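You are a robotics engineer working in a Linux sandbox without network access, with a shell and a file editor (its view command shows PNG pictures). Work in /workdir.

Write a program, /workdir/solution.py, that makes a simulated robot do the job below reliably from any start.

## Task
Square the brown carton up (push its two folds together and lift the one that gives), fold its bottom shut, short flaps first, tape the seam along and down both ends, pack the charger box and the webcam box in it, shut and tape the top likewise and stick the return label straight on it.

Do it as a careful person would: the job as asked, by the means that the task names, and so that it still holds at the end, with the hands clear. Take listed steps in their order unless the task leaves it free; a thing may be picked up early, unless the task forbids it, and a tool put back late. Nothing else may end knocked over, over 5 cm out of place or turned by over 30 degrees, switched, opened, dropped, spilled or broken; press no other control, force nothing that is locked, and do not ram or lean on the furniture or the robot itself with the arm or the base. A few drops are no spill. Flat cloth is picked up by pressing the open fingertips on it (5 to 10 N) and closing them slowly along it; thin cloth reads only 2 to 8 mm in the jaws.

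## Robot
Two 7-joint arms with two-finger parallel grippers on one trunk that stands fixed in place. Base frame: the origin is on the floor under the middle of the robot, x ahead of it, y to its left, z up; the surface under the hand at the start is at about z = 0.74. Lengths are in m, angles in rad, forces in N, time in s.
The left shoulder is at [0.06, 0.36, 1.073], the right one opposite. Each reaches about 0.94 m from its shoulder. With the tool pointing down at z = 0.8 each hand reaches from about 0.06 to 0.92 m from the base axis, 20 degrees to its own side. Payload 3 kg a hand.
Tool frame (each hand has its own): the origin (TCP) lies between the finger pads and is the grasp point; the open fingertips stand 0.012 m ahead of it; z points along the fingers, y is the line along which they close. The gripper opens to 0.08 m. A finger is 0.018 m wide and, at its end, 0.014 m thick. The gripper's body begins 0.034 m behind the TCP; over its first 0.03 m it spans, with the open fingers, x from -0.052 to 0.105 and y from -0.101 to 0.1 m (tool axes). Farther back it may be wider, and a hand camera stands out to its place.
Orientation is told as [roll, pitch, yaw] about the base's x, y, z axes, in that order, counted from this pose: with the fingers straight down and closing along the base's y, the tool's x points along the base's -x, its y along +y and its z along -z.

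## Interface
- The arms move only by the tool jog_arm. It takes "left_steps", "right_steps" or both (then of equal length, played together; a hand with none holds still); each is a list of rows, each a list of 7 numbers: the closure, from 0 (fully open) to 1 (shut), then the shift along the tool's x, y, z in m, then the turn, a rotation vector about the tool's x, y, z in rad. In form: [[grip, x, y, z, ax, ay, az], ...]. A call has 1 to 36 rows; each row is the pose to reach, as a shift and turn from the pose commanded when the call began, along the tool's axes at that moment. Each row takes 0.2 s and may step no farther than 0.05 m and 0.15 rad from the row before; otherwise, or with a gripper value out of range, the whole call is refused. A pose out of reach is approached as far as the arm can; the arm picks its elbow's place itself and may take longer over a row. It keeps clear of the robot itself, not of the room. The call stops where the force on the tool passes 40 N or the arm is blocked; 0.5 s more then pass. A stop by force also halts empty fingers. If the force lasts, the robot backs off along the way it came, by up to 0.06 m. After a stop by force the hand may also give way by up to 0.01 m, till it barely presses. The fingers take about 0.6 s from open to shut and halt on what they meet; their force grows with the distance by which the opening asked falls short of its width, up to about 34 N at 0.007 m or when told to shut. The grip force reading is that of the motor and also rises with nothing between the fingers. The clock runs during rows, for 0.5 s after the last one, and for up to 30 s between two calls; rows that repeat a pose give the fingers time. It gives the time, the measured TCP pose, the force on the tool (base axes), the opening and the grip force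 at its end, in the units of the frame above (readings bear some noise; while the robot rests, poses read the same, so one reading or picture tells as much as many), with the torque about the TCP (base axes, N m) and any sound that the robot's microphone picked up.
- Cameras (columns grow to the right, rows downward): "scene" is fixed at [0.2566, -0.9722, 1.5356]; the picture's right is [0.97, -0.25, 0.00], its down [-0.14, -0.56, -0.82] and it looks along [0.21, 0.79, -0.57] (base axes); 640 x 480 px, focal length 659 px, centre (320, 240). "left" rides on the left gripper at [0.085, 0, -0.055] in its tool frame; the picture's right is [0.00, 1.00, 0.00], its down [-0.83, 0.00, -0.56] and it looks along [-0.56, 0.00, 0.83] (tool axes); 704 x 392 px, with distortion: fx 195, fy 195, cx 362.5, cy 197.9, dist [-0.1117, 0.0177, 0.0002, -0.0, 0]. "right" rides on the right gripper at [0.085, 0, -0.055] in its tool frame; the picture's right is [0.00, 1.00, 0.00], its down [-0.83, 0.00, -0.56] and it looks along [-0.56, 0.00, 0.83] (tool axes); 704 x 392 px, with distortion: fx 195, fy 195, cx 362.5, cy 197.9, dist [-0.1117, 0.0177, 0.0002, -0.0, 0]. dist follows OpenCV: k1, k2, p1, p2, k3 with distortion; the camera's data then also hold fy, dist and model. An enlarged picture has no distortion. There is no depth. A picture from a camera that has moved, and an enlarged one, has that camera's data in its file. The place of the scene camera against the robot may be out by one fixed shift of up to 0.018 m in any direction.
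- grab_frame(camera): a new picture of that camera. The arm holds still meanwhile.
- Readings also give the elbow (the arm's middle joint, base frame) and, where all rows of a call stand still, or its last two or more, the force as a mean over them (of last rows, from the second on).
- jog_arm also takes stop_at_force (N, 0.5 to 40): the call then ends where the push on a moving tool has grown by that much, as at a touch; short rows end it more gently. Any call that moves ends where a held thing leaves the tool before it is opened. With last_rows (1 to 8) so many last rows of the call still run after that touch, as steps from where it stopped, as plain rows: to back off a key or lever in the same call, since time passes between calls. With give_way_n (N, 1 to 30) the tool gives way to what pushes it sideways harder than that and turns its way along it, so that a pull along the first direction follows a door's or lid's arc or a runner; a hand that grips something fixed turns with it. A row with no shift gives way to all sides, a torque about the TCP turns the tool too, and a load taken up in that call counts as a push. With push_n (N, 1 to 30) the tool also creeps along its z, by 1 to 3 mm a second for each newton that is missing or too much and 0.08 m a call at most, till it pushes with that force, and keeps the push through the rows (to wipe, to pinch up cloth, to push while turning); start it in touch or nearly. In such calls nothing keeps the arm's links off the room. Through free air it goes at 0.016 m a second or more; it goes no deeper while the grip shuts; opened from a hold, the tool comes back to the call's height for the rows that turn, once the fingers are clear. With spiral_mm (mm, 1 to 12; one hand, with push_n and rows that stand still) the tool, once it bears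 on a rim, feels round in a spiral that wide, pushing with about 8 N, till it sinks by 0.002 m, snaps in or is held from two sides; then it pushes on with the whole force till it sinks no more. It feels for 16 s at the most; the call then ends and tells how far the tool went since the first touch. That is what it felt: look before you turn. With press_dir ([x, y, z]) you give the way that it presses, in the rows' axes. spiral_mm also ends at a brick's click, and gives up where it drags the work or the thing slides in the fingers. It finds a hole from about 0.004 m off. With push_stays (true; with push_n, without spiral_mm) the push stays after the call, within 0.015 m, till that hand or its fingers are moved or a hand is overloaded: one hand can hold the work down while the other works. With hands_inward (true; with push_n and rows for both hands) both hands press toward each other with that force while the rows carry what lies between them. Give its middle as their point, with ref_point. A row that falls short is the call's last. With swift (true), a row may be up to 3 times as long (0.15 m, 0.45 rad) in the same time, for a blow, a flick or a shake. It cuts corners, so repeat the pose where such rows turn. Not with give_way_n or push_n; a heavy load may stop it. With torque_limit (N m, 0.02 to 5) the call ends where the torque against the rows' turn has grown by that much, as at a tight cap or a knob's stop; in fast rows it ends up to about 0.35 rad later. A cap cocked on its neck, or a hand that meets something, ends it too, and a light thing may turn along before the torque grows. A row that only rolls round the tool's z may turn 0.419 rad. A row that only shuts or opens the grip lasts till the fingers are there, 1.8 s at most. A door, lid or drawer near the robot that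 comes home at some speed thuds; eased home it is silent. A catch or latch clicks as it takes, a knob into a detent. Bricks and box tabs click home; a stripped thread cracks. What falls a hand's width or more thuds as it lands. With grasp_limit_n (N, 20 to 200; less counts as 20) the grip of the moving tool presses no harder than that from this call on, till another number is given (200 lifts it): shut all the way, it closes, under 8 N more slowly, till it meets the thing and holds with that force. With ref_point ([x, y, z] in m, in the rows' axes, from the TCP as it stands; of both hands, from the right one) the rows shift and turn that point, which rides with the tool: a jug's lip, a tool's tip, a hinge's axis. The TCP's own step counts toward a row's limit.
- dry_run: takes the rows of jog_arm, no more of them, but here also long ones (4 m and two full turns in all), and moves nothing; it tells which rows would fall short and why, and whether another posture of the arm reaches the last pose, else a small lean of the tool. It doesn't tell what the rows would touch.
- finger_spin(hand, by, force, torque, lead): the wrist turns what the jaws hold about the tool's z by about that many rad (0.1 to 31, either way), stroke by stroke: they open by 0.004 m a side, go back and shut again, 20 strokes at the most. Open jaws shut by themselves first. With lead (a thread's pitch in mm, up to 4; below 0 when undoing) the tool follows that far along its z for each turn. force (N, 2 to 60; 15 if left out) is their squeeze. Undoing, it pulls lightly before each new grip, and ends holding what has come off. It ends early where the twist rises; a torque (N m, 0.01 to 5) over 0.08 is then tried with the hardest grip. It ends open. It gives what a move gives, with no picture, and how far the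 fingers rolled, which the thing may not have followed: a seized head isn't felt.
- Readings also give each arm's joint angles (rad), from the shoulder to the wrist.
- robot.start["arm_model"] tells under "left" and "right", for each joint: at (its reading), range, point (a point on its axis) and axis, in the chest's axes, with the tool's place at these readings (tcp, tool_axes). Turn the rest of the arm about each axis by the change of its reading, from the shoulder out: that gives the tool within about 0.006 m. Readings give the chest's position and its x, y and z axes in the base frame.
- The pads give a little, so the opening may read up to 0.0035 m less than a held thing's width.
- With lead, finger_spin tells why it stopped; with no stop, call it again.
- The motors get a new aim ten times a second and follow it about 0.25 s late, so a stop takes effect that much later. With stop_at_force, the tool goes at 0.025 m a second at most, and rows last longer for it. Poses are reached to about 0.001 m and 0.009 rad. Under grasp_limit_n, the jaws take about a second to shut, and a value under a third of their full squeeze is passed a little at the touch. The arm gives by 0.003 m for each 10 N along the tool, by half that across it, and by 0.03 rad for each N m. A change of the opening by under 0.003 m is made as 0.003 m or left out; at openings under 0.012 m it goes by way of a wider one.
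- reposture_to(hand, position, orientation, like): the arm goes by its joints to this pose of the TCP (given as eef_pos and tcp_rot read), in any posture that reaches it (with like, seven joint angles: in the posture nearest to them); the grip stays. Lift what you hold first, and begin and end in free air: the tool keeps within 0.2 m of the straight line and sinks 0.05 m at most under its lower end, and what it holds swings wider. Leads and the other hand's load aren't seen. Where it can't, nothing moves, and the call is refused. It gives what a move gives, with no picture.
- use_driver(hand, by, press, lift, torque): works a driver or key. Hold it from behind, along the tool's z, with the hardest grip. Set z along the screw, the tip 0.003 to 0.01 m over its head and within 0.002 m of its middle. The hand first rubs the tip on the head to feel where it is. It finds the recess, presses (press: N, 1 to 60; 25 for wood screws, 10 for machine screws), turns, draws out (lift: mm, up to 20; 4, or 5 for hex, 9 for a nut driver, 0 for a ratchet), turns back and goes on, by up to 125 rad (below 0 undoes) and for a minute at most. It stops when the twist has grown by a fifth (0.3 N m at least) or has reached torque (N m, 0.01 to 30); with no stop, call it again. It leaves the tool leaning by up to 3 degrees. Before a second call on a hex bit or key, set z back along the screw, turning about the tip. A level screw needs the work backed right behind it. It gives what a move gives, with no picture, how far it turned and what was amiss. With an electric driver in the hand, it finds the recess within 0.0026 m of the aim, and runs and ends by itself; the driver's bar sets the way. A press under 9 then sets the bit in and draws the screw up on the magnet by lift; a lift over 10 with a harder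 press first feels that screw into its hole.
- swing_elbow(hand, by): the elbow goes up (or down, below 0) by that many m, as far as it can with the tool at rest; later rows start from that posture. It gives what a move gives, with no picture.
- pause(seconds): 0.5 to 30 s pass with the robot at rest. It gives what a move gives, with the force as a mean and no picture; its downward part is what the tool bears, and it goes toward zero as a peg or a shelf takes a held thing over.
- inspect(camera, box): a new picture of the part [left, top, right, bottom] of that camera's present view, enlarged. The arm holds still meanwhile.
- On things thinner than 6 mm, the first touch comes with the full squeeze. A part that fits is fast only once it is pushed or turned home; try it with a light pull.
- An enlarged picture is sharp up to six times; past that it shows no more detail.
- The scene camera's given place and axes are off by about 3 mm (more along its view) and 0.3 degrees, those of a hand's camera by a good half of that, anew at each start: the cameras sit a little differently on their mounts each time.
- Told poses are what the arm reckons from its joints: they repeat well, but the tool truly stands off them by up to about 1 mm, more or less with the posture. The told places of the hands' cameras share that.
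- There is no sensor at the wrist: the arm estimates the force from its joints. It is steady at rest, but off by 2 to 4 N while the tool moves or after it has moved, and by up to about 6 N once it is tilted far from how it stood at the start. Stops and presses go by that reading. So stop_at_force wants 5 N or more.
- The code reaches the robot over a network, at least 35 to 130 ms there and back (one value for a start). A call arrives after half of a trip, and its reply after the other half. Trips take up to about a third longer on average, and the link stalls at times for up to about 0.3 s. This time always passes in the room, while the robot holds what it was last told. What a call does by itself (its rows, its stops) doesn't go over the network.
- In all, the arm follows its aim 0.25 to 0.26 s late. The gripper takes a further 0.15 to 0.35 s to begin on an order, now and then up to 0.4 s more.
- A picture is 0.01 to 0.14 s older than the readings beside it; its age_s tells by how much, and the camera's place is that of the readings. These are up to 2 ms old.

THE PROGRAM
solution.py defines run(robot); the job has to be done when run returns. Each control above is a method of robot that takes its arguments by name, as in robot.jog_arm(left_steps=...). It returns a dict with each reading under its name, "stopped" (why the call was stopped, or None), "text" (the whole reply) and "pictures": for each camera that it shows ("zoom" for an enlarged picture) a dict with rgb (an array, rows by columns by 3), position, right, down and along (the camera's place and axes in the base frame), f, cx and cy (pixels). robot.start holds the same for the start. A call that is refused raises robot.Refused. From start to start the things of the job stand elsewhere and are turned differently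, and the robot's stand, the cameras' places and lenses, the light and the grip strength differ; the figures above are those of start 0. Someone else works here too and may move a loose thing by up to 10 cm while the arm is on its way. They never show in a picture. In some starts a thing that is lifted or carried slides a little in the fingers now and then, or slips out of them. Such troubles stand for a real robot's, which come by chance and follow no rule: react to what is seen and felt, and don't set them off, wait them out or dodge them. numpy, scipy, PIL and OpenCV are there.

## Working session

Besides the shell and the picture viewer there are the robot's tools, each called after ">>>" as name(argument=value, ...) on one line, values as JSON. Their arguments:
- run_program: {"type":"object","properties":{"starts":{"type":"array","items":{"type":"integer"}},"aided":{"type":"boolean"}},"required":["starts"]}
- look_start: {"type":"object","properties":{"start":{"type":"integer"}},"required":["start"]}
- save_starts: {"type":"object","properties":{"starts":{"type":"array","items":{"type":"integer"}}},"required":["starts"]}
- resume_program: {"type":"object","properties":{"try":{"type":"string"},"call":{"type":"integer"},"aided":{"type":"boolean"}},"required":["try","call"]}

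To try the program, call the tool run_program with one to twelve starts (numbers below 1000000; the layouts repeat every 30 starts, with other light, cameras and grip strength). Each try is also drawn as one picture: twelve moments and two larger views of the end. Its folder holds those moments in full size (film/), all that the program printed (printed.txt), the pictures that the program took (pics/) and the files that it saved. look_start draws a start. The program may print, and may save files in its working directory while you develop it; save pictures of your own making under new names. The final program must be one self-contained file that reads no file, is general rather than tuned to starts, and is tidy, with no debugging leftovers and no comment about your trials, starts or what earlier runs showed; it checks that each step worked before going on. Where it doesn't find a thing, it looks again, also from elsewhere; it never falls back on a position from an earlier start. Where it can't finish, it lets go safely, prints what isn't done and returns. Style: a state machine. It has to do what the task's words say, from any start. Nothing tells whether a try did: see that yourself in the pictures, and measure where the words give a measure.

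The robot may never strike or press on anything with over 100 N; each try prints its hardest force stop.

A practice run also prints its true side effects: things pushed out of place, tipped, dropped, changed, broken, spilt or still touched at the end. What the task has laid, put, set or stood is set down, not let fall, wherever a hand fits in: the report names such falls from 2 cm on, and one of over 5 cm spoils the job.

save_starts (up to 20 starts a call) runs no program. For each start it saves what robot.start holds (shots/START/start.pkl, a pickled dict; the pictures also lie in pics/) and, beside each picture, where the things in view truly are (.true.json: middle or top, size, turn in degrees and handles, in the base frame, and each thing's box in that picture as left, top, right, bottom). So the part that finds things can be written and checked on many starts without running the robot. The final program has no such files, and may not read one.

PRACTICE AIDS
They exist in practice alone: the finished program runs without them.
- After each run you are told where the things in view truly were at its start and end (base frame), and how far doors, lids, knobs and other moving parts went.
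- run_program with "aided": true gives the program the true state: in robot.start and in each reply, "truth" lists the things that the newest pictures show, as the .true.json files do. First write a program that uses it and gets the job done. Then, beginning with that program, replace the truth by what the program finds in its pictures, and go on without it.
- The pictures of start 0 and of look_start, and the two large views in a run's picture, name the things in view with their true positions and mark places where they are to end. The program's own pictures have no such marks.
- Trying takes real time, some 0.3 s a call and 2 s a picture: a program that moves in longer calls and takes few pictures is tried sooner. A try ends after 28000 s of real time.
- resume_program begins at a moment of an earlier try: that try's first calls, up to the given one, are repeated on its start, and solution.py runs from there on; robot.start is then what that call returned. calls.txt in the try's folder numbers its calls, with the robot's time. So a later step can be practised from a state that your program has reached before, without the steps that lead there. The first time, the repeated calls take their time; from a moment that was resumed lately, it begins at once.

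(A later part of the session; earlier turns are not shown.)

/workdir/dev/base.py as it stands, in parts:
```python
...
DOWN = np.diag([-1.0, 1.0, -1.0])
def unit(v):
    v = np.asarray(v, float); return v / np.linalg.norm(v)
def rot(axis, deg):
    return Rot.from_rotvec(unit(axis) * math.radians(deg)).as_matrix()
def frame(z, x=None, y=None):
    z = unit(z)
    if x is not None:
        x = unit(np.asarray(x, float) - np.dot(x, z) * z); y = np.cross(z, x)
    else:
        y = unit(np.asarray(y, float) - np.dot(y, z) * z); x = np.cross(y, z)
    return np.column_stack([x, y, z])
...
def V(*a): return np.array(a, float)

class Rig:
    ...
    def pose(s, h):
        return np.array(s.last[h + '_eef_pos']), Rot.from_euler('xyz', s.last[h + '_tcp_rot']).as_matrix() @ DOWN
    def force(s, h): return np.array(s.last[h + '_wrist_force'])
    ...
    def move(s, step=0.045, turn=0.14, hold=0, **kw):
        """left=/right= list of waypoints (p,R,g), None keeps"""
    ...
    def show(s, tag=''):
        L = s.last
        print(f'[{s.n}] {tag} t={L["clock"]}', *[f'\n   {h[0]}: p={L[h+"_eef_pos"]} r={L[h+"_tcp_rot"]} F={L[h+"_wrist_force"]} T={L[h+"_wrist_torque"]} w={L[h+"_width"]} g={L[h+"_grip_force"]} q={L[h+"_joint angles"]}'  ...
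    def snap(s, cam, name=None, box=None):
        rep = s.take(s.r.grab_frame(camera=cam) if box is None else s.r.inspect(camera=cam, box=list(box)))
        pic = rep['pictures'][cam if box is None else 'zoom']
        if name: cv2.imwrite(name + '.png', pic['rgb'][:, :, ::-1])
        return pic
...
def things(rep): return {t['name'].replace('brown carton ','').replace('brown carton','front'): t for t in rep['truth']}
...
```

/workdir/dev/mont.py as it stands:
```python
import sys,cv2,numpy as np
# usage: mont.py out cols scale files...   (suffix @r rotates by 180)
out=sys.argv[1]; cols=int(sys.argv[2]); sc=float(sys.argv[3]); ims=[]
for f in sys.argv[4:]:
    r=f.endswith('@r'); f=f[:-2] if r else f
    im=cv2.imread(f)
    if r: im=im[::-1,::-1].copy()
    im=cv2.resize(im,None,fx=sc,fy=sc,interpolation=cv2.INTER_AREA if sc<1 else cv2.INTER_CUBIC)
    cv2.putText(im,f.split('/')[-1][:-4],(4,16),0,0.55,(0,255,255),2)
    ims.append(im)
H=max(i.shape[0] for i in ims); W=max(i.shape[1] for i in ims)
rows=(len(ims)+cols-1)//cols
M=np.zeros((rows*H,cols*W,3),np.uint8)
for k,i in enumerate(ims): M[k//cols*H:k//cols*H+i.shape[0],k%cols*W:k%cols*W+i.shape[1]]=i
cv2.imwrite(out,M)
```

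View /workdir/tmp/a.png

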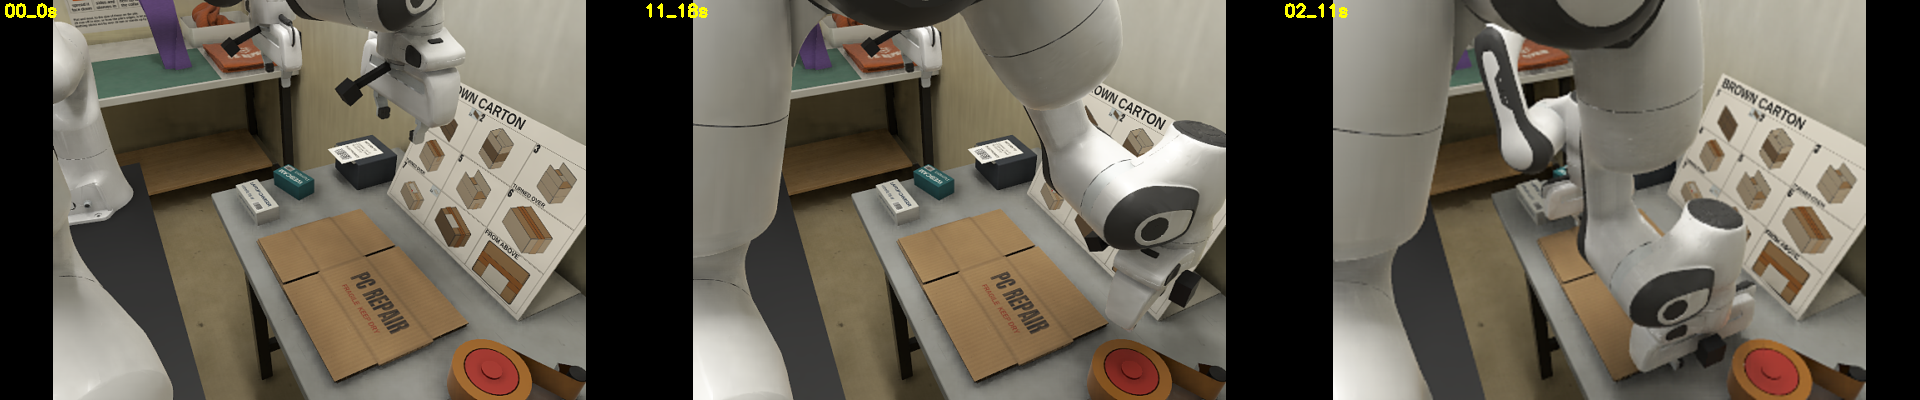

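```bash
cd /workdir/dev; cat > e1.py <<'E'
def run(robot):
    g = Rig(robot)
    g.move(right=[(V(0.55,-0.42,1.05), DOWN),(V(0.66,-0.455,0.87), rot(Y,34)@DOWN)])
    g.snap('right','n1',[302,150,422,217+14])
    g.move(right=[(V(0.43,-0.445,0.87), rot(Y,34)@DOWN)])
    g.snap('right','h1',[232,110,492,255])
    g.move(right=[(V(0.43,-0.49,0.87), rot(Z,90)@rot(Y,-20)@DOWN),(V(0.43,-0.53,0.80), rot(Z,90)@rot(Y,-30)@DOWN)])
    g.snap('right','h2',[212,110,512,277])
    g.move(right=[(V(0.62,-0.55,0.80), rot(Z,90)@rot(Y,-30)@DOWN)])
    g.snap('right','n2',[252,130,472,252])
    g.show()
E
cat base.py e1.py > ../solution.py
```

```text
(no output)
```

>>> run_program(starts=[16])

```text
start 16: the program ran to its end; ended at 11 s after 8 calls; force stops 0; side effects: none; picture: runs/008_start16/film.png
truly, at the start (base frame, m): brown carton middle [0.47, -0.055, 0.742], turned -90.0 degrees; charger box middle [0.385, 0.165, 0.758], turned -86.0 degrees; brown carton inside top [0.425, -0.055, 0.818], turned -90.0 degrees; webcam box middle [0.491, 0.202, 0.76], turned 108.0 degrees; return label middle [0.65, 0.185, 0.815], turned -90.0 degrees; carton leaflet middle [0.759, -0.13, 0.882], turned -90.0 degrees; brown carton back top flap middle [0.559, -0.205, 0.751], turned to 0.0 degrees (shut 90.0, open 0.0); brown carton front top flap middle [0.559, -0.055, 0.742], turned to 0.0 degrees (shut 90.0, open 0.0); brown carton back wall middle [0.47, -0.205, 0.751], turned to 178.0 degrees (shut 90.0, open 0.0); brown carton left top flap middle [0.555, -0.02, 0.748], turned to 0.0 degrees (shut 90.0, open 0.0); label feeder middle [0.676, 0.185, 0.777], turned -90.0 degrees; brown carton right top flap middle [0.555, -0.24, 0.744], turned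 to -0.0 degrees (shut 90.0, open 0.0); brown carton left wall middle [0.47, -0.02, 0.748], turned to 2.0 degrees (shut 90.0, open 0.0); brown carton right wall middle [0.47, -0.24, 0.744], turned to 2.0 degrees (shut 90.0, open 0.0); brown carton back bottom flap middle [0.381, -0.205, 0.751], turned to 0.0 degrees (shut 90.0, open 0.0); brown carton front bottom flap middle [0.381, -0.055, 0.742], turned to 0.0 degrees (shut 90.0, open 0.0)
truly, at the end (base frame, m): brown carton middle [0.47, -0.055, 0.742], turned -90.0 degrees; charger box middle [0.385, 0.165, 0.758], turned -86.0 degrees; brown carton inside top [0.425, -0.055, 0.818], turned -90.0 degrees; webcam box middle [0.491, 0.202, 0.76], turned 108.0 degrees; return label middle [0.65, 0.185, 0.815], turned -90.0 degrees; red tape gun middle [0.504, -0.426, 0.769], turned 2.0 degrees; brown carton right top flap middle [0.555, -0.24, 0.744], turned to -0.0 degrees (shut 90.0, open 0.0); label feeder middle [0.676, 0.185, 0.777], turned -90.0 degrees; brown carton right wall middle [0.47, -0.24, 0.744], turned to 2.0 degrees (shut 90.0, open 0.0); brown carton back top flap middle [0.559, -0.205, 0.751], turned to 0.0 degrees (shut 90.0, open 0.0); brown carton left wall middle [0.47, -0.02, 0.748], turned to 2.0 degrees (shut 90.0, open 0.0); brown carton back wall middle [0.47, -0.205, 0.751], turned to 178.0 degrees (shut 90.0, open 0.0); brown carton left top flap middle [0.555, -0.02, 0.748], turned to 0.0 degrees (shut 90.0, open 0.0); brown carton left bottom flap middle [0.385, -0.02, 0.748], turned to 0.0 degrees (shut 90.0, open 0.0); brown carton right bottom flap middle [0.385, -0.24, 0.744], turned to -0.0 degrees (shut 90.0, open 0.0); brown carton front top flap middle [0.559, -0.055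, 0.742], turned to 0.0 degrees (shut 90.0, open 0.0)
truly, parts that move: brown carton back top flap turns from 90 (shut) to 0 (open) degrees: 0 at the start, 0 to 0 on the way, 0 at the end; brown carton front top flap turns from 90 (shut) to 0 (open) degrees: 0 at the start, 0 to 0 on the way, 0 at the end; brown carton back wall turns from 90 (shut) to 0 (open) degrees: 178 at the start, 178 to 178 on the way, 178 at the end; brown carton left top flap turns from 90 (shut) to 0 (open) degrees: 0 at the start, 0 to 0 on the way, 0 at the end; brown carton right top flap turns from 90 (shut) to 0 (open) degrees: -0 at the start, -0 to -0 on the way, -0 at the end; brown carton left wall turns from 90 (shut) to 0 (open) degrees: 2 at the start, 2 to 2 on the way, 2 at the end; brown carton right wall turns from 90 (shut) to 0 (open) degrees: 2 at the start, 2 to 2 on the way, 2 at the end; brown carton back bottom flap turns from 90 (shut) to 0 (open) degrees: 0 at the start, 0 to 0 on the way, 0 at the end
[8]  t=10.4 
   l: p=[0.4718, 0.2232, 1.0282] r=[-0.002, -0.002, 0.0] F=[0.6, 0.0, -1.8] T=[0.16, 0.19, -0.03] w=0.08 g=0.1 q=[0.183, -0.291, 0.134, 2.503, 0.049, 0.925, 0.283] 
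   r: p=[0.6201, -0.5496, 0.7999] r=[0.009, -0.522, 1.567] F=[-1.9, 2.0, -1.5] T=[-0.04, -0.22, -0.09] w=0.08 g=0.0 q=[-0.187, 0.691, -0.283, 1.815, 0.763, 1.059, -2.519]
```

```bash
cd /workdir; R=$(ls -d runs/* | tail -1); python3 dev/mont.py tmp/a.png 2 1.3 $R/n1.png $R/h1.png $R/h2.png $R/n2.png; cat $R/pics/*zoom.json
```

```text
{"position": [0.6199, -0.4553, 0.9641], "right": [0.0015, 1.0, -0.0009], "down": [1.0, -0.0015, -0.0011], "along": [-0.0011, -0.0008, -1.0], "f": 923.8, "cx": 354.1, "cy": 231.2, "age_s": 0.105}{"position": [0.389, -0.4454, 0.9645], "right": [0.0013, 1.0, -0.0009], "down": [1.0, -0.0013, 0.0026], "along": [0.0026, -0.0009, -1.0], "f": 488.6, "cx": 353.4, "cy": 238.1, "age_s": 0.109}{"position": [0.4297, -0.6313, 0.8061], "right": [-1.0, -0.0003, 0.0032], "down": [0.0027, 0.4335, 0.9012], "along": [-0.0016, 0.9012, -0.4335], "f": 415.3, "cx": 353.2, "cy": 206.1, "age_s": 0.13}{"position": [0.6198, -0.6509, 0.8061], "right": [-1.0, -0.0001, 0.0069], "down": [0.0062, 0.435, 0.9004], "along": [-0.0031, 0.9004, -0.435], "f": 592.5, "cx": 353.6, "cy": 217.8, "age_s": 0.123}
```

View /workdir/tmp/a.png

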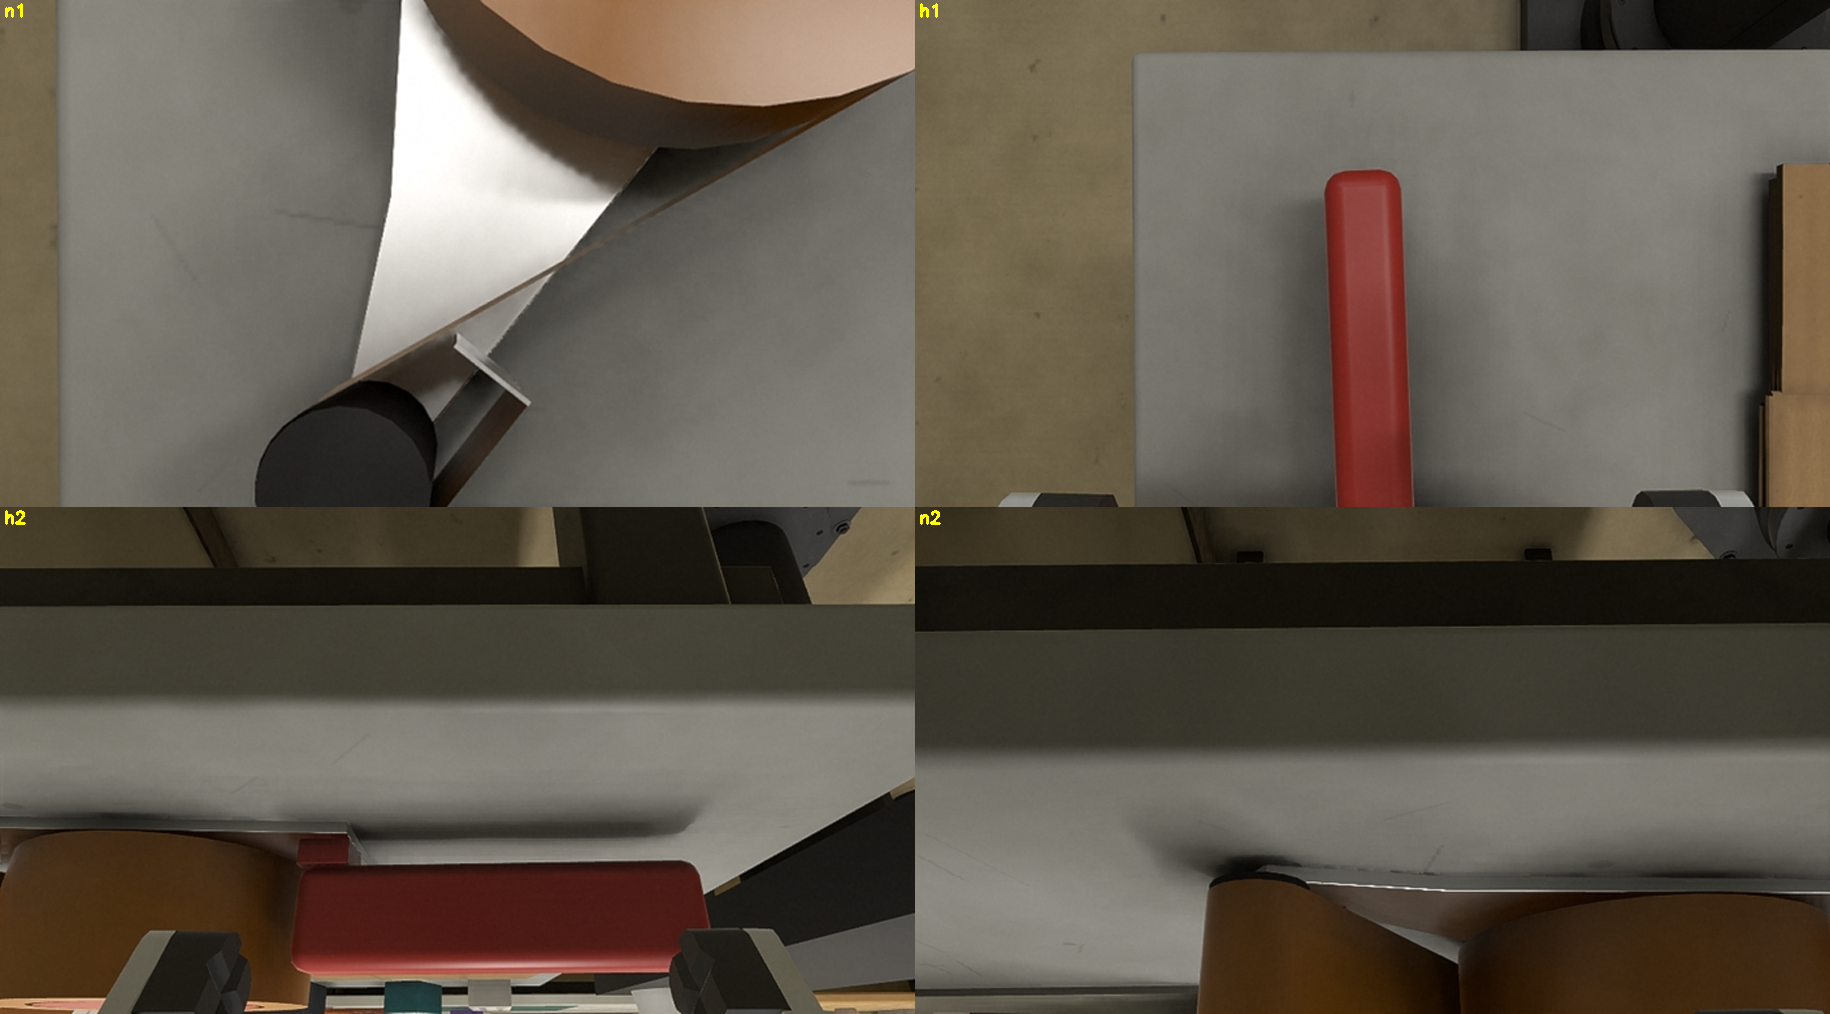

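```bash
cd /workdir
cd dev; cat > kin.py <<'E'
import pickle, numpy as np, math
from base import *
ST=pickle.load(open('/workdir/shots/16/start.pkl','rb'))
CH=np.array([0,0,1.073])
class Arm:
    def __init__(s,h):
        m=ST['arm_model'][h]; s.h=h
        s.at=np.array(m['at']); s.rng=np.array(m['range']); s.P=np.array(m['point'])+CH; s.A=np.array([unit(a) for a in m['axis']])
        s.tcp=np.array(m['tcp'])+CH; U,_,Vt=np.linalg.svd(np.array(m['tool_axes']).T); s.R=U@Vt
        s.K=[np.array([[0,-a[2],a[1]],[a[2],0,-a[0]],[-a[1],a[0],0]]) for a in s.A]
    def fk(s,q):
        R=np.eye(3); t=np.zeros(3); P=[];A=[]
        for i in range(7):
            P.append(R@s.P[i]+t); A.append(R@s.A[i]); d=q[i]-s.at[i]; K=s.K[i]
            Ri=np.eye(3)+math.sin(d)*K+(1-math.cos(d))*K@K
            t=t+R@(s.P[i]-Ri@s.P[i]); R=R@Ri
        return R@s.tcp+t,R@s.R,np.array(P),np.array(A)
    def ik(s,p,R,q,it=60,marg=0.05,center=0.0):
        q=np.array(q,float); lo=s.rng[:,0]+marg; hi=s.rng[:,1]-marg; mid=(lo+hi)/2
        for k in range(it):
            pp,RR,P,A=s.fk(q); e=np.r_[p-pp,0.3*Rot.from_matrix(R@RR.T).as_rotvec()]
            if np.linalg.norm(e)<2e-4 and (center==0 or k>8): return q,True
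            J=np.vstack([np.cross(A,pp-P).T,0.3*A.T]); free=np.ones(7)
            for _ in range(3):
                Jf=J*free; Ji=Jf.T@np.linalg.inv(Jf@Jf.T+1e-4*np.eye(6)); dq=Ji@e
                if center and k<8: dq+=(np.eye(7)-Ji@Jf)@(-center*free*((q-mid)/(hi-mid))**5)
                bad=((q<=lo)&(dq<0))|((q>=hi)&(dq>0))
                if not (bad&(free>0)).any(): break
                free[bad]=0
            dq*=min(1,0.3/max(1e-9,np.abs(dq).max())); q=np.clip(q+dq,lo,hi)
        return q,False
    def margin(s,q): return float(np.min(np.minimum(q-s.rng[:,0],s.rng[:,1]-q)))
    def track(s,poses,q,center=0.05):
        Q=[]
        for p,R in poses:
            q2,ok=s.ik(p,R,q,center=center)
            if not ok or (Q and np.abs(q2-q).max()>0.9): return None
            q=q2; Q.append(q)
        return np.array(Q)
    def search(s,poses,n=30,seed=0):
        rs=np.random.RandomState(seed); out=[]
        for k in range(n):
            q,ok=s.ik(*poses[0],rs.uniform(s.rng[:,0],s.rng[:,1])*0.8+0.2*s.rng.mean(1))
            if not ok: continue
            for _ in range(4): q,ok=s.ik(*poses[0],q,center=0.3)
            Q=s.track(poses,q)
            if Q is not None:
                el=np.array([s.fk(x)[2][3] for x in Q])
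                out.append((min(s.margin(x) for x in Q),Q,el))
        return sorted(out,key=lambda t:-t[0])
def dense(ws,step=0.03,turn=0.15):
    out=[ws[0]]
    for (p0,R0),(p1,R1) in zip(ws,ws[1:]):
        rv=Rot.from_matrix(R0.T@R1).as_rotvec(); n=max(1,int(np.ceil(max(np.linalg.norm(p1-p0)/step,np.linalg.norm(rv)/turn))))
        out+=[(p0+(p1-p0)*j/n,R0@Rot.from_rotvec(rv*j/n).as_matrix()) for j in range(1,n+1)]
    return out
np.set_printoptions(precision=2,suppress=True,linewidth=150)
E
cat > k1.py <<'E'
from kin import *
a=Arm('right')
def gunpose(roller,t,beta,ug=0.04,flip=False):
    b=math.radians(beta); u=-(math.cos(b)*Z+math.sin(b)*t); tz=np.cross(t,Z); w=-tz; v=np.cross(w,u)
    p=roller-(0.233-ug)*u+0.034*v
    return p,frame(tz,x=u if flip else -u)
for flip in (False,True):
  for yaw in (0,20,40,60,75,90):
    t=rot(Z,yaw)@Y
    res=[]
    for c in (V(0.47,-0.1,0),V(0.52,-0.1,0),V(0.45,-0.22,0)):
      for H in (0.107,0.18):
        top=c+V(0,0,0.74+H)
        ws=[gunpose(top-0.125*t-0.05*Z,t,-40,flip=flip),gunpose(top-0.125*t+0.0125*Z,t,-30,flip=flip),gunpose(top+0.0125*Z,t,10,flip=flip),gunpose(top+0.125*t+0.0125*Z,t,60,flip=flip),gunpose(top+0.125*t-0.06*Z,t,65,flip=flip),gunpose(top+0.135*t-0.06*Z,t,20,flip=flip)]
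        r=[x for x in a.search(dense(ws,0.05,0.25),10) if x[2][:,2].min()>0.95]
        res.append(f'{r[0][0]:.2f}' if r else '-')
        if r and H==0.107 and c[0]==0.47: best=r[0]
    print(flip,yaw,res, best[1][0],best[1][-5],best[2][0],flush=True)
E
time python3 k1.py
```

```text
Traceback (most recent call last):
  File "/workdir/dev/k1.py", line 18, in <module>
    print(flip,yaw,res, best[1][0],best[1][-5],best[2][0],flush=True)
                        ^^^^
NameError: name 'best' is not defined

real	0m1.312s
user	0m1.368s
sys	0m0.062s
```

```bash
cd /workdir/dev; sed -i 's/^    res=\[\]/    res=[]; best=None/; s/print(flip,yaw,res, best.*/print(flip,yaw,res, *([best[1][0],best[1][-5],best[2][0]] if best else []),flush=True)/; s/0.25),10)/0.25),25)/' k1.py; time python3 k1.py
```

```text
False 0 ['-', '-', '-', '-', '-', '-']
False 20 ['-', '-', '-', '-', '-', '-']
False 40 ['-', '-', '-', '-', '-', '-']
False 60 ['0.05', '-', '0.05', '-', '-', '-'] [ 2.07 -1.18 -1.95  2.01  1.3   0.55  1.14] [ 2.5  -1.37 -2.13  2.87  2.53  1.23 -2.35] [ 0.27 -0.59  1.17]
False 75 ['-', '-', '0.05', '0.05', '-', '-']
False 90 ['-', '-', '-', '-', '-', '-']
True 0 ['-', '-', '-', '-', '-', '-']
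True 20 ['-', '-', '-', '-', '-', '-']
True 40 ['-', '-', '-', '-', '-', '-']
True 60 ['-', '-', '-', '-', '-', '-']
True 75 ['-', '-', '-', '-', '-', '-']
True 90 ['-', '-', '-', '-', '-', '-']
real	0m34.505s
user	0m34.663s
sys	0m0.044s
```

```bash
cd /workdir/dev; cat >> kin.py <<'E'
def rv(a,t): return Rot.from_rotvec(np.asarray(t)[...,None]*a).as_matrix()
def sp1(a,u,v):
    u=u-(u@a)[...,None]*a; v=v-(v@a)[...,None]*a
    return np.arctan2(np.cross(u,v)@a,(u*v).sum(-1))
def sp2(a1,a2,u,v,sg):
    # R(a1,t1) R(a2,t2) u = v
    c=a1@a2; al=(c*(u@a2)-v@a1)/(c*c-1); be=(c*(v@a1)-u@a2)/(c*c-1); n=np.cross(a1,a2)
    with np.errstate(invalid='ignore'): ga=sg*np.sqrt(((u*u).sum(-1)-al**2-be**2-2*al*be*c)/(n@n))
    z=al[...,None]*a1+be[...,None]*a2+ga[...,None]*n
    return sp1(a1,z,v),sp1(a2,u,z)
def mv(R,x): return np.einsum('...ij,...j->...i',R,x)
def allik(s,p,R,n=240):
    q7=np.linspace(*s.rng[6],n); A=s.A; ps=s.P[0]; pw=s.P[4]
    Rg=R@s.R.T; tg=p-Rg@s.tcp; R7=rv(A[6],-(q7-s.at[6])); t7=s.P[6]-mv(R7,s.P[6])
    Rr=Rg@R7; tr=mv(Rg,t7)+tg; W=mv(Rr,pw)+tr; d=np.linalg.norm(W-ps,axis=1)
    u=pw-s.P[3]; v=ps-s.P[3]; a=A[3]; up=u-(u@a)*a; vp=v-(v@a)*a; t0=sp1(a,u,v)
    with np.errstate(invalid='ignore'): ac=np.arccos((up@up+vp@vp-(d*d-((u-v)@a)**2))/(2*np.linalg.norm(up)*np.linalg.norm(vp)))
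    out=[];Wo=[];Eo=[]
    for s4 in (1,-1):
        t4=t0+s4*ac; ok=np.isfinite(t4); t4=np.nan_to_num(t4); R4=rv(a,t4)
        y=mv(R4.transpose(0,2,1),ps-s.P[3])+s.P[3]-pw; x=mv(Rr.transpose(0,2,1),ps-tr)-pw
        for s5 in (1,-1):
            t5,t6=sp2(A[4],A[5],x,y,s5); ok2=ok&np.isfinite(t5); t5=np.nan_to_num(t5); t6=np.nan_to_num(t6)
            R123=Rr@(R4@rv(A[4],t5)@rv(A[5],t6)).transpose(0,2,1)
            for s1 in (1,-1):
                t1,t2=sp2(A[0],A[1],np.tile(A[2],(n,1)),mv(R123,A[2]),s1); ok3=ok2&np.isfinite(t1); t1=np.nan_to_num(t1); t2=np.nan_to_num(t2)
                R3=(rv(A[0],t1)@rv(A[1],t2)).transpose(0,2,1)@R123; t3=sp1(A[2],np.tile(A[3],(n,1)),mv(R3,A[3]))
                q=np.column_stack([t1,t2,t3,t4,t5,t6,q7-s.at[6]])+s.at
                mid=s.rng.mean(1); q=(q-mid+np.pi)%(2*np.pi)-np.pi+mid
                k=ok3&np.all((q>s.rng[:,0])&(q<s.rng[:,1]),1)
                out.append(q[k]); Wo.append(W[k]); Eo.append((mv(R123,s.P[3]-ps)+ps)[k])
    return np.vstack(out),np.vstack(Wo),np.vstack(Eo)
def score(s,q,W,E):
    m=np.minimum(q-s.rng[:,0],s.rng[:,1]-q).min(1)
    base=np.linalg.norm((W-s.P[0])[:,:2],axis=1)
    m=np.minimum(m,np.where(W[:,2]<1.17,(base-0.15)*10,9)); m=np.minimum(m,(W[:,2]-0.83)*10); m=np.minimum(m,(E[:,2]-0.9)*10)
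    side=1 if s.h=='left' else -1
    return np.minimum(m,(E[:,1]*side-0.08)*5)
def best_path(s,poses,jump=0.45,q0=None):
    prev=None;H=[]
    for i,(p,R) in enumerate(poses):
        q,W,E=allik(s,p,R)
        if len(q)==0: return -9,i,None
        m=score(s,q,W,E)
        if prev is None:
            val=m if q0 is None else np.where(np.abs(q-q0).max(1)<jump,m,-9); bk=None
        else:
            D=np.abs(q[:,None]-prev[0][None]).max(2); C=np.where(D<jump,prev[1][None]-1e-3*D,-9); bk=C.argmax(1); val=np.minimum(m,C.max(1))
        if val.max()<-8: return -9,i,None
        prev=(q,val); H.append((q,E,bk))
    j=val.argmax(); sc=val[j]; Q=[];EE=[]
    for q,E,bk in H[::-1]:
        Q.append(q[j]);EE.append(E[j])
        if bk is not None: j=bk[j]
    return sc,np.array(Q[::-1]),np.array(EE[::-1])
E
cat > k1.py <<'E'
from kin import *
a=Arm('right')
q,W,E=allik(a,V(0.5,-0.2,0.9),DOWN); print(len(q),max(np.linalg.norm(a.fk(x)[0]-V(0.5,-0.2,0.9)) for x in q))
def gunpose(roller,t,beta,ug=0.04,flip=False,dl=0):
    b=math.radians(beta); u=-(math.cos(b)*Z+math.sin(b)*t); tz=np.cross(t,Z); w=-tz; v=np.cross(w,u)
    p=roller-(0.233-ug)*u+0.034*v
    return p,frame(tz*math.cos(math.radians(dl))+u*math.sin(math.radians(dl)),x=u if flip else -u)
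if __name__=='__main__':
 for dl in (0,30):
  for flip in (False,True):
   for yaw in (0,30,60,90,120,150,180):
    t=rot(Z,yaw)@Y
    res=[]; best=None
    for c in (V(0.45,-0.1,0),V(0.54,-0.1,0),V(0.45,-0.22,0)):
      for H in (0.107,0.18):
        top=c+V(0,0,0.74+H); k=dict(flip=flip,dl=dl,ug=0.04 if dl==0 else 0)
        ws=[gunpose(top-0.125*t-0.05*Z,t,-15,**k),gunpose(top-0.125*t+0.0125*Z,t,-10,**k),gunpose(top+0.0125*Z,t,10,**k),gunpose(top+0.125*t+0.0125*Z,t,55,**k),gunpose(top+0.125*t-0.06*Z,t,55,**k),gunpose(top+0.135*t-0.06*Z,t,25,**k)]
        sc,Q,E=best_path(a,dense(ws,0.04,0.2))
        res.append(f'{sc:.2f}' if E is not None else f'-{Q}-')
        if E is not None and best is None: best=(Q[0],Q[-4],E[0])
    print(dl,flip,yaw,*res, *(best or []),flush=True)
E
time python3 k1.py
```

```text
142 9.296148609072336e-05
0 False 0 0.04 -0.00 -2- -0- -3- -3- [-0.71 -1.64  1.98  2.92 -2.69  0.51  1.79] [ 0.92  0.62  0.32  2.02 -2.    1.52 -1.52] [-0.13 -0.1   1.02]
0 False 30 -5- -5- -6- -6- -8- -9-
0 False 60 0.00 -12- 0.02 -13- -12- -12- [ 2.   -0.78 -1.92  2.28  1.71  0.74  0.54] [ 2.45 -1.26 -2.02  2.95  2.62  1.24 -2.11] [ 0.23 -0.55  1.28]
0 False 90 -11- -11- -14- -14- -12- -12-
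0 False 120 0.22 0.21 0.45 0.45 0.41 0.41 [ 0.31  0.84 -0.09  1.44  1.44  1.83  1.09] [ 1.19  0.55 -1.28  2.81  1.01  2.09 -1.11] [ 0.34 -0.28  1.22]
0 False 150 0.63 0.75 -0- -0- 0.79 0.84 [ 0.42  1.1  -0.02  0.99  1.24  2.13  1.21] [-1.41  1.    1.13  2.33 -0.02  1.83 -0.1 ] [ 0.35 -0.23  1.14]
0 False 180 0.43 0.56 -0- -0- 0.66 0.52 [0.55 1.3  0.11 0.63 1.   2.44 1.26] [-0.88  1.27  1.1   1.6  -0.28  2.43 -0.13] [ 0.33 -0.18  1.08]
0 True 0 -12- -14- -2- -0- -3- -3-
0 True 30 -5- -5- -6- -6- -8- -9-
0 True 60 -11- -12- -13- -13- -11- -12-
0 True 90 -11- -11- -14- -14- -12- -12-
0 True 120 0.07 0.08 0.31 0.31 0.25 0.25 [ 0.26  0.84 -0.03  1.44  1.4   1.79 -2.04] [-1.77  0.63  1.3   2.93  0.44  1.3  -3.55] [ 0.34 -0.29  1.22]
0 True 150 0.55 0.62 -0- -0- 0.50 0.57 [ 0.4   1.1   0.01  0.99  1.21  2.11 -1.92] [-1.49  1.17  1.19  2.32 -0.11  1.84 -3.1 ] [ 0.35 -0.23  1.14]
0 True 180 0.41 0.50 -0- -0- 0.32 0.35 [ 0.54  1.3   0.14  0.63  0.98  2.44 -1.88] [-0.91  1.32  1.14  1.6  -0.29  2.44 -3.22] [ 0.33 -0.18  1.08]
30 False 0 0.15 0.15 0.35 0.44 0.22 0.13 [ 0.75 -0.73 -0.9   2.88 -2.7   0.32 -0.68] [ 1.14  0.71  0.13  1.6  -1.35  1.51 -1.85] [-0.02 -0.52  1.34]
30 False 30 0.45 0.40 0.58 0.60 0.25 0.19 [ 1.51 -1.02 -1.7   2.44 -2.25  0.03 -1.85] [-0.78 -0.53  2.13  2.25 -1.33  0.83 -1.68] [ 0.13 -0.64  1.23]
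30 False 60 0.24 0.33 0.12 0.29 -20- -11- [ 2.05 -0.4  -1.89  2.23  1.2   0.61  1.31] [ 0.06 -1.44  1.95  2.55  2.58 -0.04  1.36] [ 0.2  -0.45  1.35]
30 False 90 -13- -12- -16- -17- -11- -12-
30 False 120 -15- -19- -0- -0- 0.17 0.19 [ 0.41  0.67 -0.38  1.43  1.04  1.84  1.09] [-2.19 -1.32  1.54  2.85  0.8   2.48 -1.71] [ 0.31 -0.29  1.27]
30 False 150 0.53 0.56 -0- -0- 0.71 0.76 [0.36 0.98 0.25 0.9  0.65 1.94 1.29] [-2.07 -0.84  1.65  2.5   0.78  2.2  -1.32] [ 0.34 -0.23  1.18]
30 False 180 0.60 -0- -0- -0- 0.86 0.71 [0.34 1.11 0.79 0.83 0.1  2.15 1.24] [-1.27  1.12  1.24  1.85 -0.23  2.04 -0.13] [ 0.33 -0.2   1.16]
30 True 0 0.14 0.14 0.32 0.36 0.20 0.13 [ 2.72  0.67 -2.41  2.89  2.64  0.35 -1.97] [ 1.17  0.71  0.09  1.6  -1.33  1.49  1.29] [-0.05 -0.25  1.36]
30 True 30 0.43 0.40 0.55 0.60 0.17 0.19 [ 1.49 -0.67 -1.34  2.44  2.26  0.02 -2.74] [-0.69 -0.62  2.02  2.26 -1.25  0.74  1.43] [ 0.13 -0.55  1.33]
30 True 60 0.24 0.33 0.26 0.29 -20- -11- [ 2.05 -0.41 -1.88  2.23  1.19  0.6  -1.83] [ 0.06 -1.43  1.94  2.55  2.59 -0.04 -1.8 ] [ 0.2  -0.46  1.35]
30 True 90 -14- -12- -16- -16- -11- -12-
30 True 120 -15- -16- -0- -0- 0.03 0.05 [ 0.11  0.63  0.04  1.45  0.85  1.71 -1.97] [ 0.04 -1.63 -1.86  2.99 -0.59  1.76 -2.64] [ 0.31 -0.33  1.28]
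30 True 150 0.42 0.42 -0- -0- 0.53 0.59 [ 0.35  0.98  0.27  0.9   0.63  1.94 -1.85] [-2.08  1.31  1.43  2.61 -0.29  1.58 -2.91] [ 0.34 -0.23  1.18]
30 True 180 0.48 -0- -0- -0- 0.38 0.45 [ 0.34  1.12  0.8   0.83  0.09  2.15 -1.9 ] [-1.3   1.24  1.31  1.85 -0.29  2.06 -3.17] [ 0.33 -0.2   1.16]
real	0m15.243s
user	0m15.211s
sys	0m0.160s
```

```bash
cd /workdir/dev; cat > e3.py <<'E'
def gunpose(roller,t,beta,ug=0.04,flip=False,dl=0):
    b=math.radians(beta); u=-(math.cos(b)*Z+math.sin(b)*t); tz=np.cross(t,Z); w=-tz; v=np.cross(w,u)
    p=roller-(0.233-ug)*u+0.034*v
    return p,frame(tz*math.cos(math.radians(dl))+u*math.sin(math.radians(dl)),x=u if flip else -u)
def run(robot):
    g = Rig(robot)
    def st(tag,pic=False):
        if pic: g.snap('scene',f'{g.n:03d}_{tag}')
        T=things(g.last); p,R=g.pose('right'); s=f'[{g.n}] {tag} w={g.last["right_width"]} g={g.last["right_grip_force"]} F={g.last["right_wrist_force"]} T={g.last["right_wrist_torque"]}'
        if 'red tape gun' in T:
            t=T['red tape gun']; s+=f" c={np.round(R.T@(t['centre']-p),3)} h={np.round(R.T@(t['handles'][0]-p),3)}"
        print(s,[ (k,v) for k,v in T.items() if 'tape' in k and 'gun' not in k], [l for l in g.last['text'].split('\n') if 'sound' in l or 'hear' in l])
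    R=rot(Z,2)@DOWN; p=V(0.411,-0.446,0.769)+0.04*rot(Z,2)@X
    g.move(right=[(p+0.15*Z,R,0.3),(p+0.05*Z,)])
    g.snap('right','pre')
    g.move(right=(p,),step=0.02); st('down')
    g.move(right=(None,None,1.0)); st('grip')
    g.move(right=(p+0.04*Z,),step=0.01); st('lift',True)
    g.snap('right','held')
    g.move(right=(p+0.25*Z,)); st('lift2')
    t=rot(Z,150)@Y; c=V(0.47,-0.14,0.753+0.0125)
    g.move(right=gunpose(c+0.12*Z,t,0),turn=0.1); st('upright',True); g.show()
    g.move(left=[(V(0.42,0.03,0.9),DOWN,1.0),(V(0.42,0.03,0.78),)])
    g.move(left=(V(0.42,0.03,0.75),),stop_at_force=12)
    g.move(right=gunpose(c+0.015*Z,t,20),turn=0.1); st('over',True)
    for k in range(10):
        g.move(right=gunpose(c+(0.006-0.002*k)*Z,t,20),hold=1); st(f'press{k}')
        if g.force('right')[2]>6: break
    c=c+(0.006-0.002*k)*Z
    for k in range(1,6):
        g.move(right=gunpose(c+0.02*k*t,t,20),step=0.005); st(f'pull{k}',k==5)
    g.show()
E
cat base.py e3.py > ../solution.py
```

```text
(no output)
```

>>> run_program(starts=[16], aided=true)

```text
start 16: the program ran to its end; ended at 34 s after 26 calls; force stops 0; side effects: return carton left is still touched; return carton left bottom is still touched; tape gun is still touched; picture: runs/009_start16/film.png
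truly, at the start (base frame, m): brown carton middle [0.47, -0.055, 0.742], turned -90.0 degrees; charger box middle [0.385, 0.165, 0.758], turned -86.0 degrees; brown carton inside top [0.425, -0.055, 0.818], turned -90.0 degrees; webcam box middle [0.491, 0.202, 0.76], turned 108.0 degrees; return label middle [0.65, 0.185, 0.815], turned -90.0 degrees; carton leaflet middle [0.759, -0.13, 0.882], turned -90.0 degrees; brown carton back top flap middle [0.559, -0.205, 0.751], turned to 0.0 degrees (shut 90.0, open 0.0); brown carton front top flap middle [0.559, -0.055, 0.742], turned to 0.0 degrees (shut 90.0, open 0.0); brown carton back wall middle [0.47, -0.205, 0.751], turned to 178.0 degrees (shut 90.0, open 0.0); brown carton left top flap middle [0.555, -0.02, 0.748], turned to 0.0 degrees (shut 90.0, open 0.0); label feeder middle [0.676, 0.185, 0.777], turned -90.0 degrees; brown carton right top flap middle [0.555, -0.24, 0.744], turned to -0.0 degrees (shut 90.0, open 0.0); brown carton left wall middle [0.47, -0.02, 0.748], turned to 2.0 degrees (shut 90.0, open 0.0); brown carton right wall middle [0.47, -0.24, 0.744], turned to 2.0 degrees (shut 90.0, open 0.0); brown carton back bottom flap middle [0.381, -0.205, 0.751], turned to 0.0 degrees (shut 90.0, open 0.0); brown carton front bottom flap middle [0.381, -0.055, 0.742], turned to 0.0 degrees (shut 90.0, open 0.0)
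truly, at the end (base frame, m): brown carton middle [0.47, -0.055, 0.742], turned -90.0 degrees; charger box middle [0.385, 0.165, 0.758], turned -86.0 degrees; brown carton inside top [0.426, -0.056, 0.819], turned -90.0 degrees; webcam box middle [0.491, 0.202, 0.76], turned 108.0 degrees; return label middle [0.65, 0.185, 0.815], turned -90.0 degrees; brown carton left bottom flap middle [0.385, -0.02, 0.749], turned to 0.2 degrees (shut 90.0, open 0.0); brown carton left wall middle [0.47, -0.02, 0.749], turned to 2.0 degrees (shut 90.0, open 0.0); red tape gun middle [0.421, -0.224, 0.914], turned 60.0 degrees; brown carton front bottom flap middle [0.381, -0.055, 0.742], turned to 0.1 degrees (shut 90.0, open 0.0); brown carton left top flap middle [0.555, -0.02, 0.749], turned to 0.0 degrees (shut 90.0, open 0.0); brown carton front top flap middle [0.559, -0.055, 0.743], turned to 0.0 degrees (shut 90.0, open 0.0); brown carton back bottom flap middle [0.381, -0.205, 0.75], turned to 0.0 degrees (shut 90.0, open 0.0); brown carton right bottom flap middle [0.385, -0.24, 0.744], turned to 0.1 degrees (shut 90.0, open 0.0); brown carton back wall middle [0.47, -0.205, 0.751], turned to 178.0 degrees (shut 90.0, open 0.0); brown carton right wall middle [0.47, -0.24, 0.744], turned to 2.0 degrees (shut 90.0, open 0.0); brown carton right top flap middle [0.555, -0.24, 0.744], turned to -0.0 degrees (shut 90.0, open 0.0)
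truly, parts that move: brown carton back top flap turns from 90 (shut) to 0 (open) degrees: 0 at the start, 0 to 0 on the way, 0 at the end; brown carton front top flap turns from 90 (shut) to 0 (open) degrees: 0 at the start, 0 to 0 on the way, 0 at the end; brown carton back wall turns from 90 (shut) to 0 (open) degrees: 178 at the start, 178 to 178 on the way, 178 at the end; brown carton left top flap turns from 90 (shut) to 0 (open) degrees: 0 at the start, 0 to 0 on the way, 0 at the end; brown carton right top flap turns from 90 (shut) to 0 (open) degrees: -0 at the start, -0 to -0 on the way, -0 at the end; brown carton left wall turns from 90 (shut) to 0 (open) degrees: 2 at the start, 2 to 2 on the way, 2 at the end; brown carton right wall turns from 90 (shut) to 0 (open) degrees: 2 at the start, 2 to 2 on the way, 2 at the end; brown carton back bottom flap turns from 90 (shut) to 0 (open) degrees: 0 at the start, 0 to 0 on the way, 0 at the end
.8] T=[-0.13, 0.34, -0.03] c=[-0.053  0.017  0.001] h=[ 0.041 -0.    -0.   ] [] []
[10] upright w=0.0219 g=33.2 F=[1.2, 3.9, -7.9] T=[0.29, 0.32, 0.05] c=[-0.054  0.018  0.001] h=[0.04  0.001 0.   ] [] []
[10]  t=14.9 
   l: p=[0.4721, 0.2231, 1.028] r=[-0.002, -0.002, 0.0] F=[1.1, -0.8, -1.0] T=[0.16, 0.39, -0.06] w=0.08 g=0.1 q=[0.183, -0.291, 0.134, 2.503, 0.049, 0.927, 0.283] 
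   r: p=[0.4868, -0.1106, 1.0787] r=[0.38, 1.568, -0.147] F=[1.2, 3.9, -7.9] T=[0.29, 0.32, 0.05] w=0.0219 g=33.2 q=[0.225, 0.513, -0.072, 1.691, 0.962, 2.257, 0.693]
STOPPED 12 stopped in row 1 (left hand): the force on the tool changed by as much as was asked; the commanded pose now lies on the row's line, as far along as the tool got
[14] over w=0.0219 g=34.8 F=[1.7, 4.6, -9.6] T=[0.28, 0.39, 0.2] c=[-0.053  0.018  0.   ] h=[ 0.04 -0.   -0.  ] [] []
[15] press0 w=0.0219 g=33.8 F=[1.8, 3.6, -7.9] T=[0.23, 0.27, 0.12] c=[-0.054  0.017  0.001] h=[0.04 0.   0.  ] [] []
[16] press1 w=0.0219 g=33.7 F=[1.1, 3.5, -8.4] T=[0.25, 0.34, 0.04] c=[-0.054  0.017  0.001] h=[0.04 0.   0.  ] [] []
[17] press2 w=0.0219 g=33.5 F=[1.8, 4.9, -8.8] T=[0.2, 0.4, 0.2] c=[-0.054  0.017  0.001] h=[0.04 0.   0.  ] [] []
[18] press3 w=0.0219 g=33.9 F=[0.1, 3.5, -4.2] T=[0.24, 0.37, 0.02] c=[-0.053  0.018  0.001] h=[0.041 0.001 0.   ] [] []
[19] press4 w=0.0219 g=34.4 F=[-0.2, 3.0, 1.4] T=[0.3, 0.29, 0.04] c=[-0.053  0.018  0.001] h=[ 0.04 -0.   -0.  ] [] []
[20] press5 w=0.0219 g=34.1 F=[-0.6, 2.3, 7.6] T=[0.35, 0.24, 0.03] c=[-0.053  0.018  0.001] h=[ 0.04  0.   -0.  ] [] []
[21] pull1 w=0.0219 g=33.9 F=[2.8, 7.0, 3.3] T=[0.94, 0.07, 0.17] c=[-0.053  0.018  0.001] h=[ 0.04  0.   -0.  ] [] []
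[22] pull2 w=0.0219 g=34.2 F=[1.9, 4.6, 5.8] T=[0.96, -0.1, -0.01] c=[-0.054  0.017  0.001] h=[ 0.04  0.   -0.  ] [] []
[23] pull3 w=0.0219 g=33.4 F=[1.3, 6.0, 5.6] T=[1.06, -0.14, 0.09] c=[-0.054  0.018  0.   ] h=[ 0.041 -0.    -0.   ] [] []
[24] pull4 w=0.0219 g=34.3 F=[1.3, 4.2, 3.8] T=[1.05, -0.08, -0.02] c=[-0.053  0.018  0.   ] h=[0.041 0.    0.   ] [] []
[26] pull5 w=0.0219 g=34.2 F=[2.1, 6.1, 3.9] T=[1.16, -0.04, 0.21] c=[-0.053  0.017  0.001] h=[ 0.04  -0.001 -0.   ] [] []
[26]  t=33.8 
   l: p=[0.42, 0.0301, 0.762] r=[0.002, 0.0, 0.004] F=[1.0, 0.7, 1.9] T=[0.19, 0.36, -0.09] w=0.0 g=25.9 q=[0.48, 0.489, 0.208, 2.382, -0.342, 0.297, 0.995] 
   r: p=[0.4036, -0.2547, 0.9572] r=[1.562, 1.192, 1.035] F=[2.1, 6.1, 3.9] T=[1.16, -0.04, 0.21] w=0.0219 g=34.2 q=[0.063, 0.503, -0.112, 2.035, 0.586, 2.119, -0.106]
```

```bash
cd /workdir; R=$(ls -d runs/* | tail -1); head -7 $R/printed.txt;  python3 dev/mont.py tmp/a.png 3 1 $R/0*.png $R/held.png
```

```text
[3] down w=0.0559 g=0.1 F=[0.6, 0.1, 0.8] T=[0.1, 0.11, 0.12] c=[-0.053  0.017 -0.   ] h=[ 0.04 -0.   -0.  ] [] []
[4] grip w=0.0219 g=34.2 F=[0.7, 0.3, 0.6] T=[0.06, 0.35, 0.14] c=[-0.053  0.018  0.   ] h=[ 0.04 -0.    0.  ] [] []
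[6] lift w=0.0219 g=34.2 F=[0.0, 0.6, -5.7] T=[-0.28, 0.19, -0.11] c=[-0.053  0.017  0.   ] h=[ 0.041  0.    -0.   ] [] []
[8] lift2 w=0.0219 g=34.3 F=[0.6, 0.4, -2.8] T=[-0.13, 0.34, -0.03] c=[-0.053  0.017  0.001] h=[ 0.041 -0.    -0.   ] [] []
[10] upright w=0.0219 g=33.2 F=[1.2, 3.9, -7.9] T=[0.29, 0.32, 0.05] c=[-0.054  0.018  0.001] h=[0.04  0.001 0.   ] [] []
[10]  t=14.9 
   l: p=[0.4721, 0.2231, 1.028] r=[-0.002, -0.002, 0.0] F=[1.1, -0.8, -1.0] T=[0.16, 0.39, -0.06] w=0.08 g=0.1 q=[0.183, -0.291, 0.134, 2.503, 0.049, 0.927, 0.283] 
```

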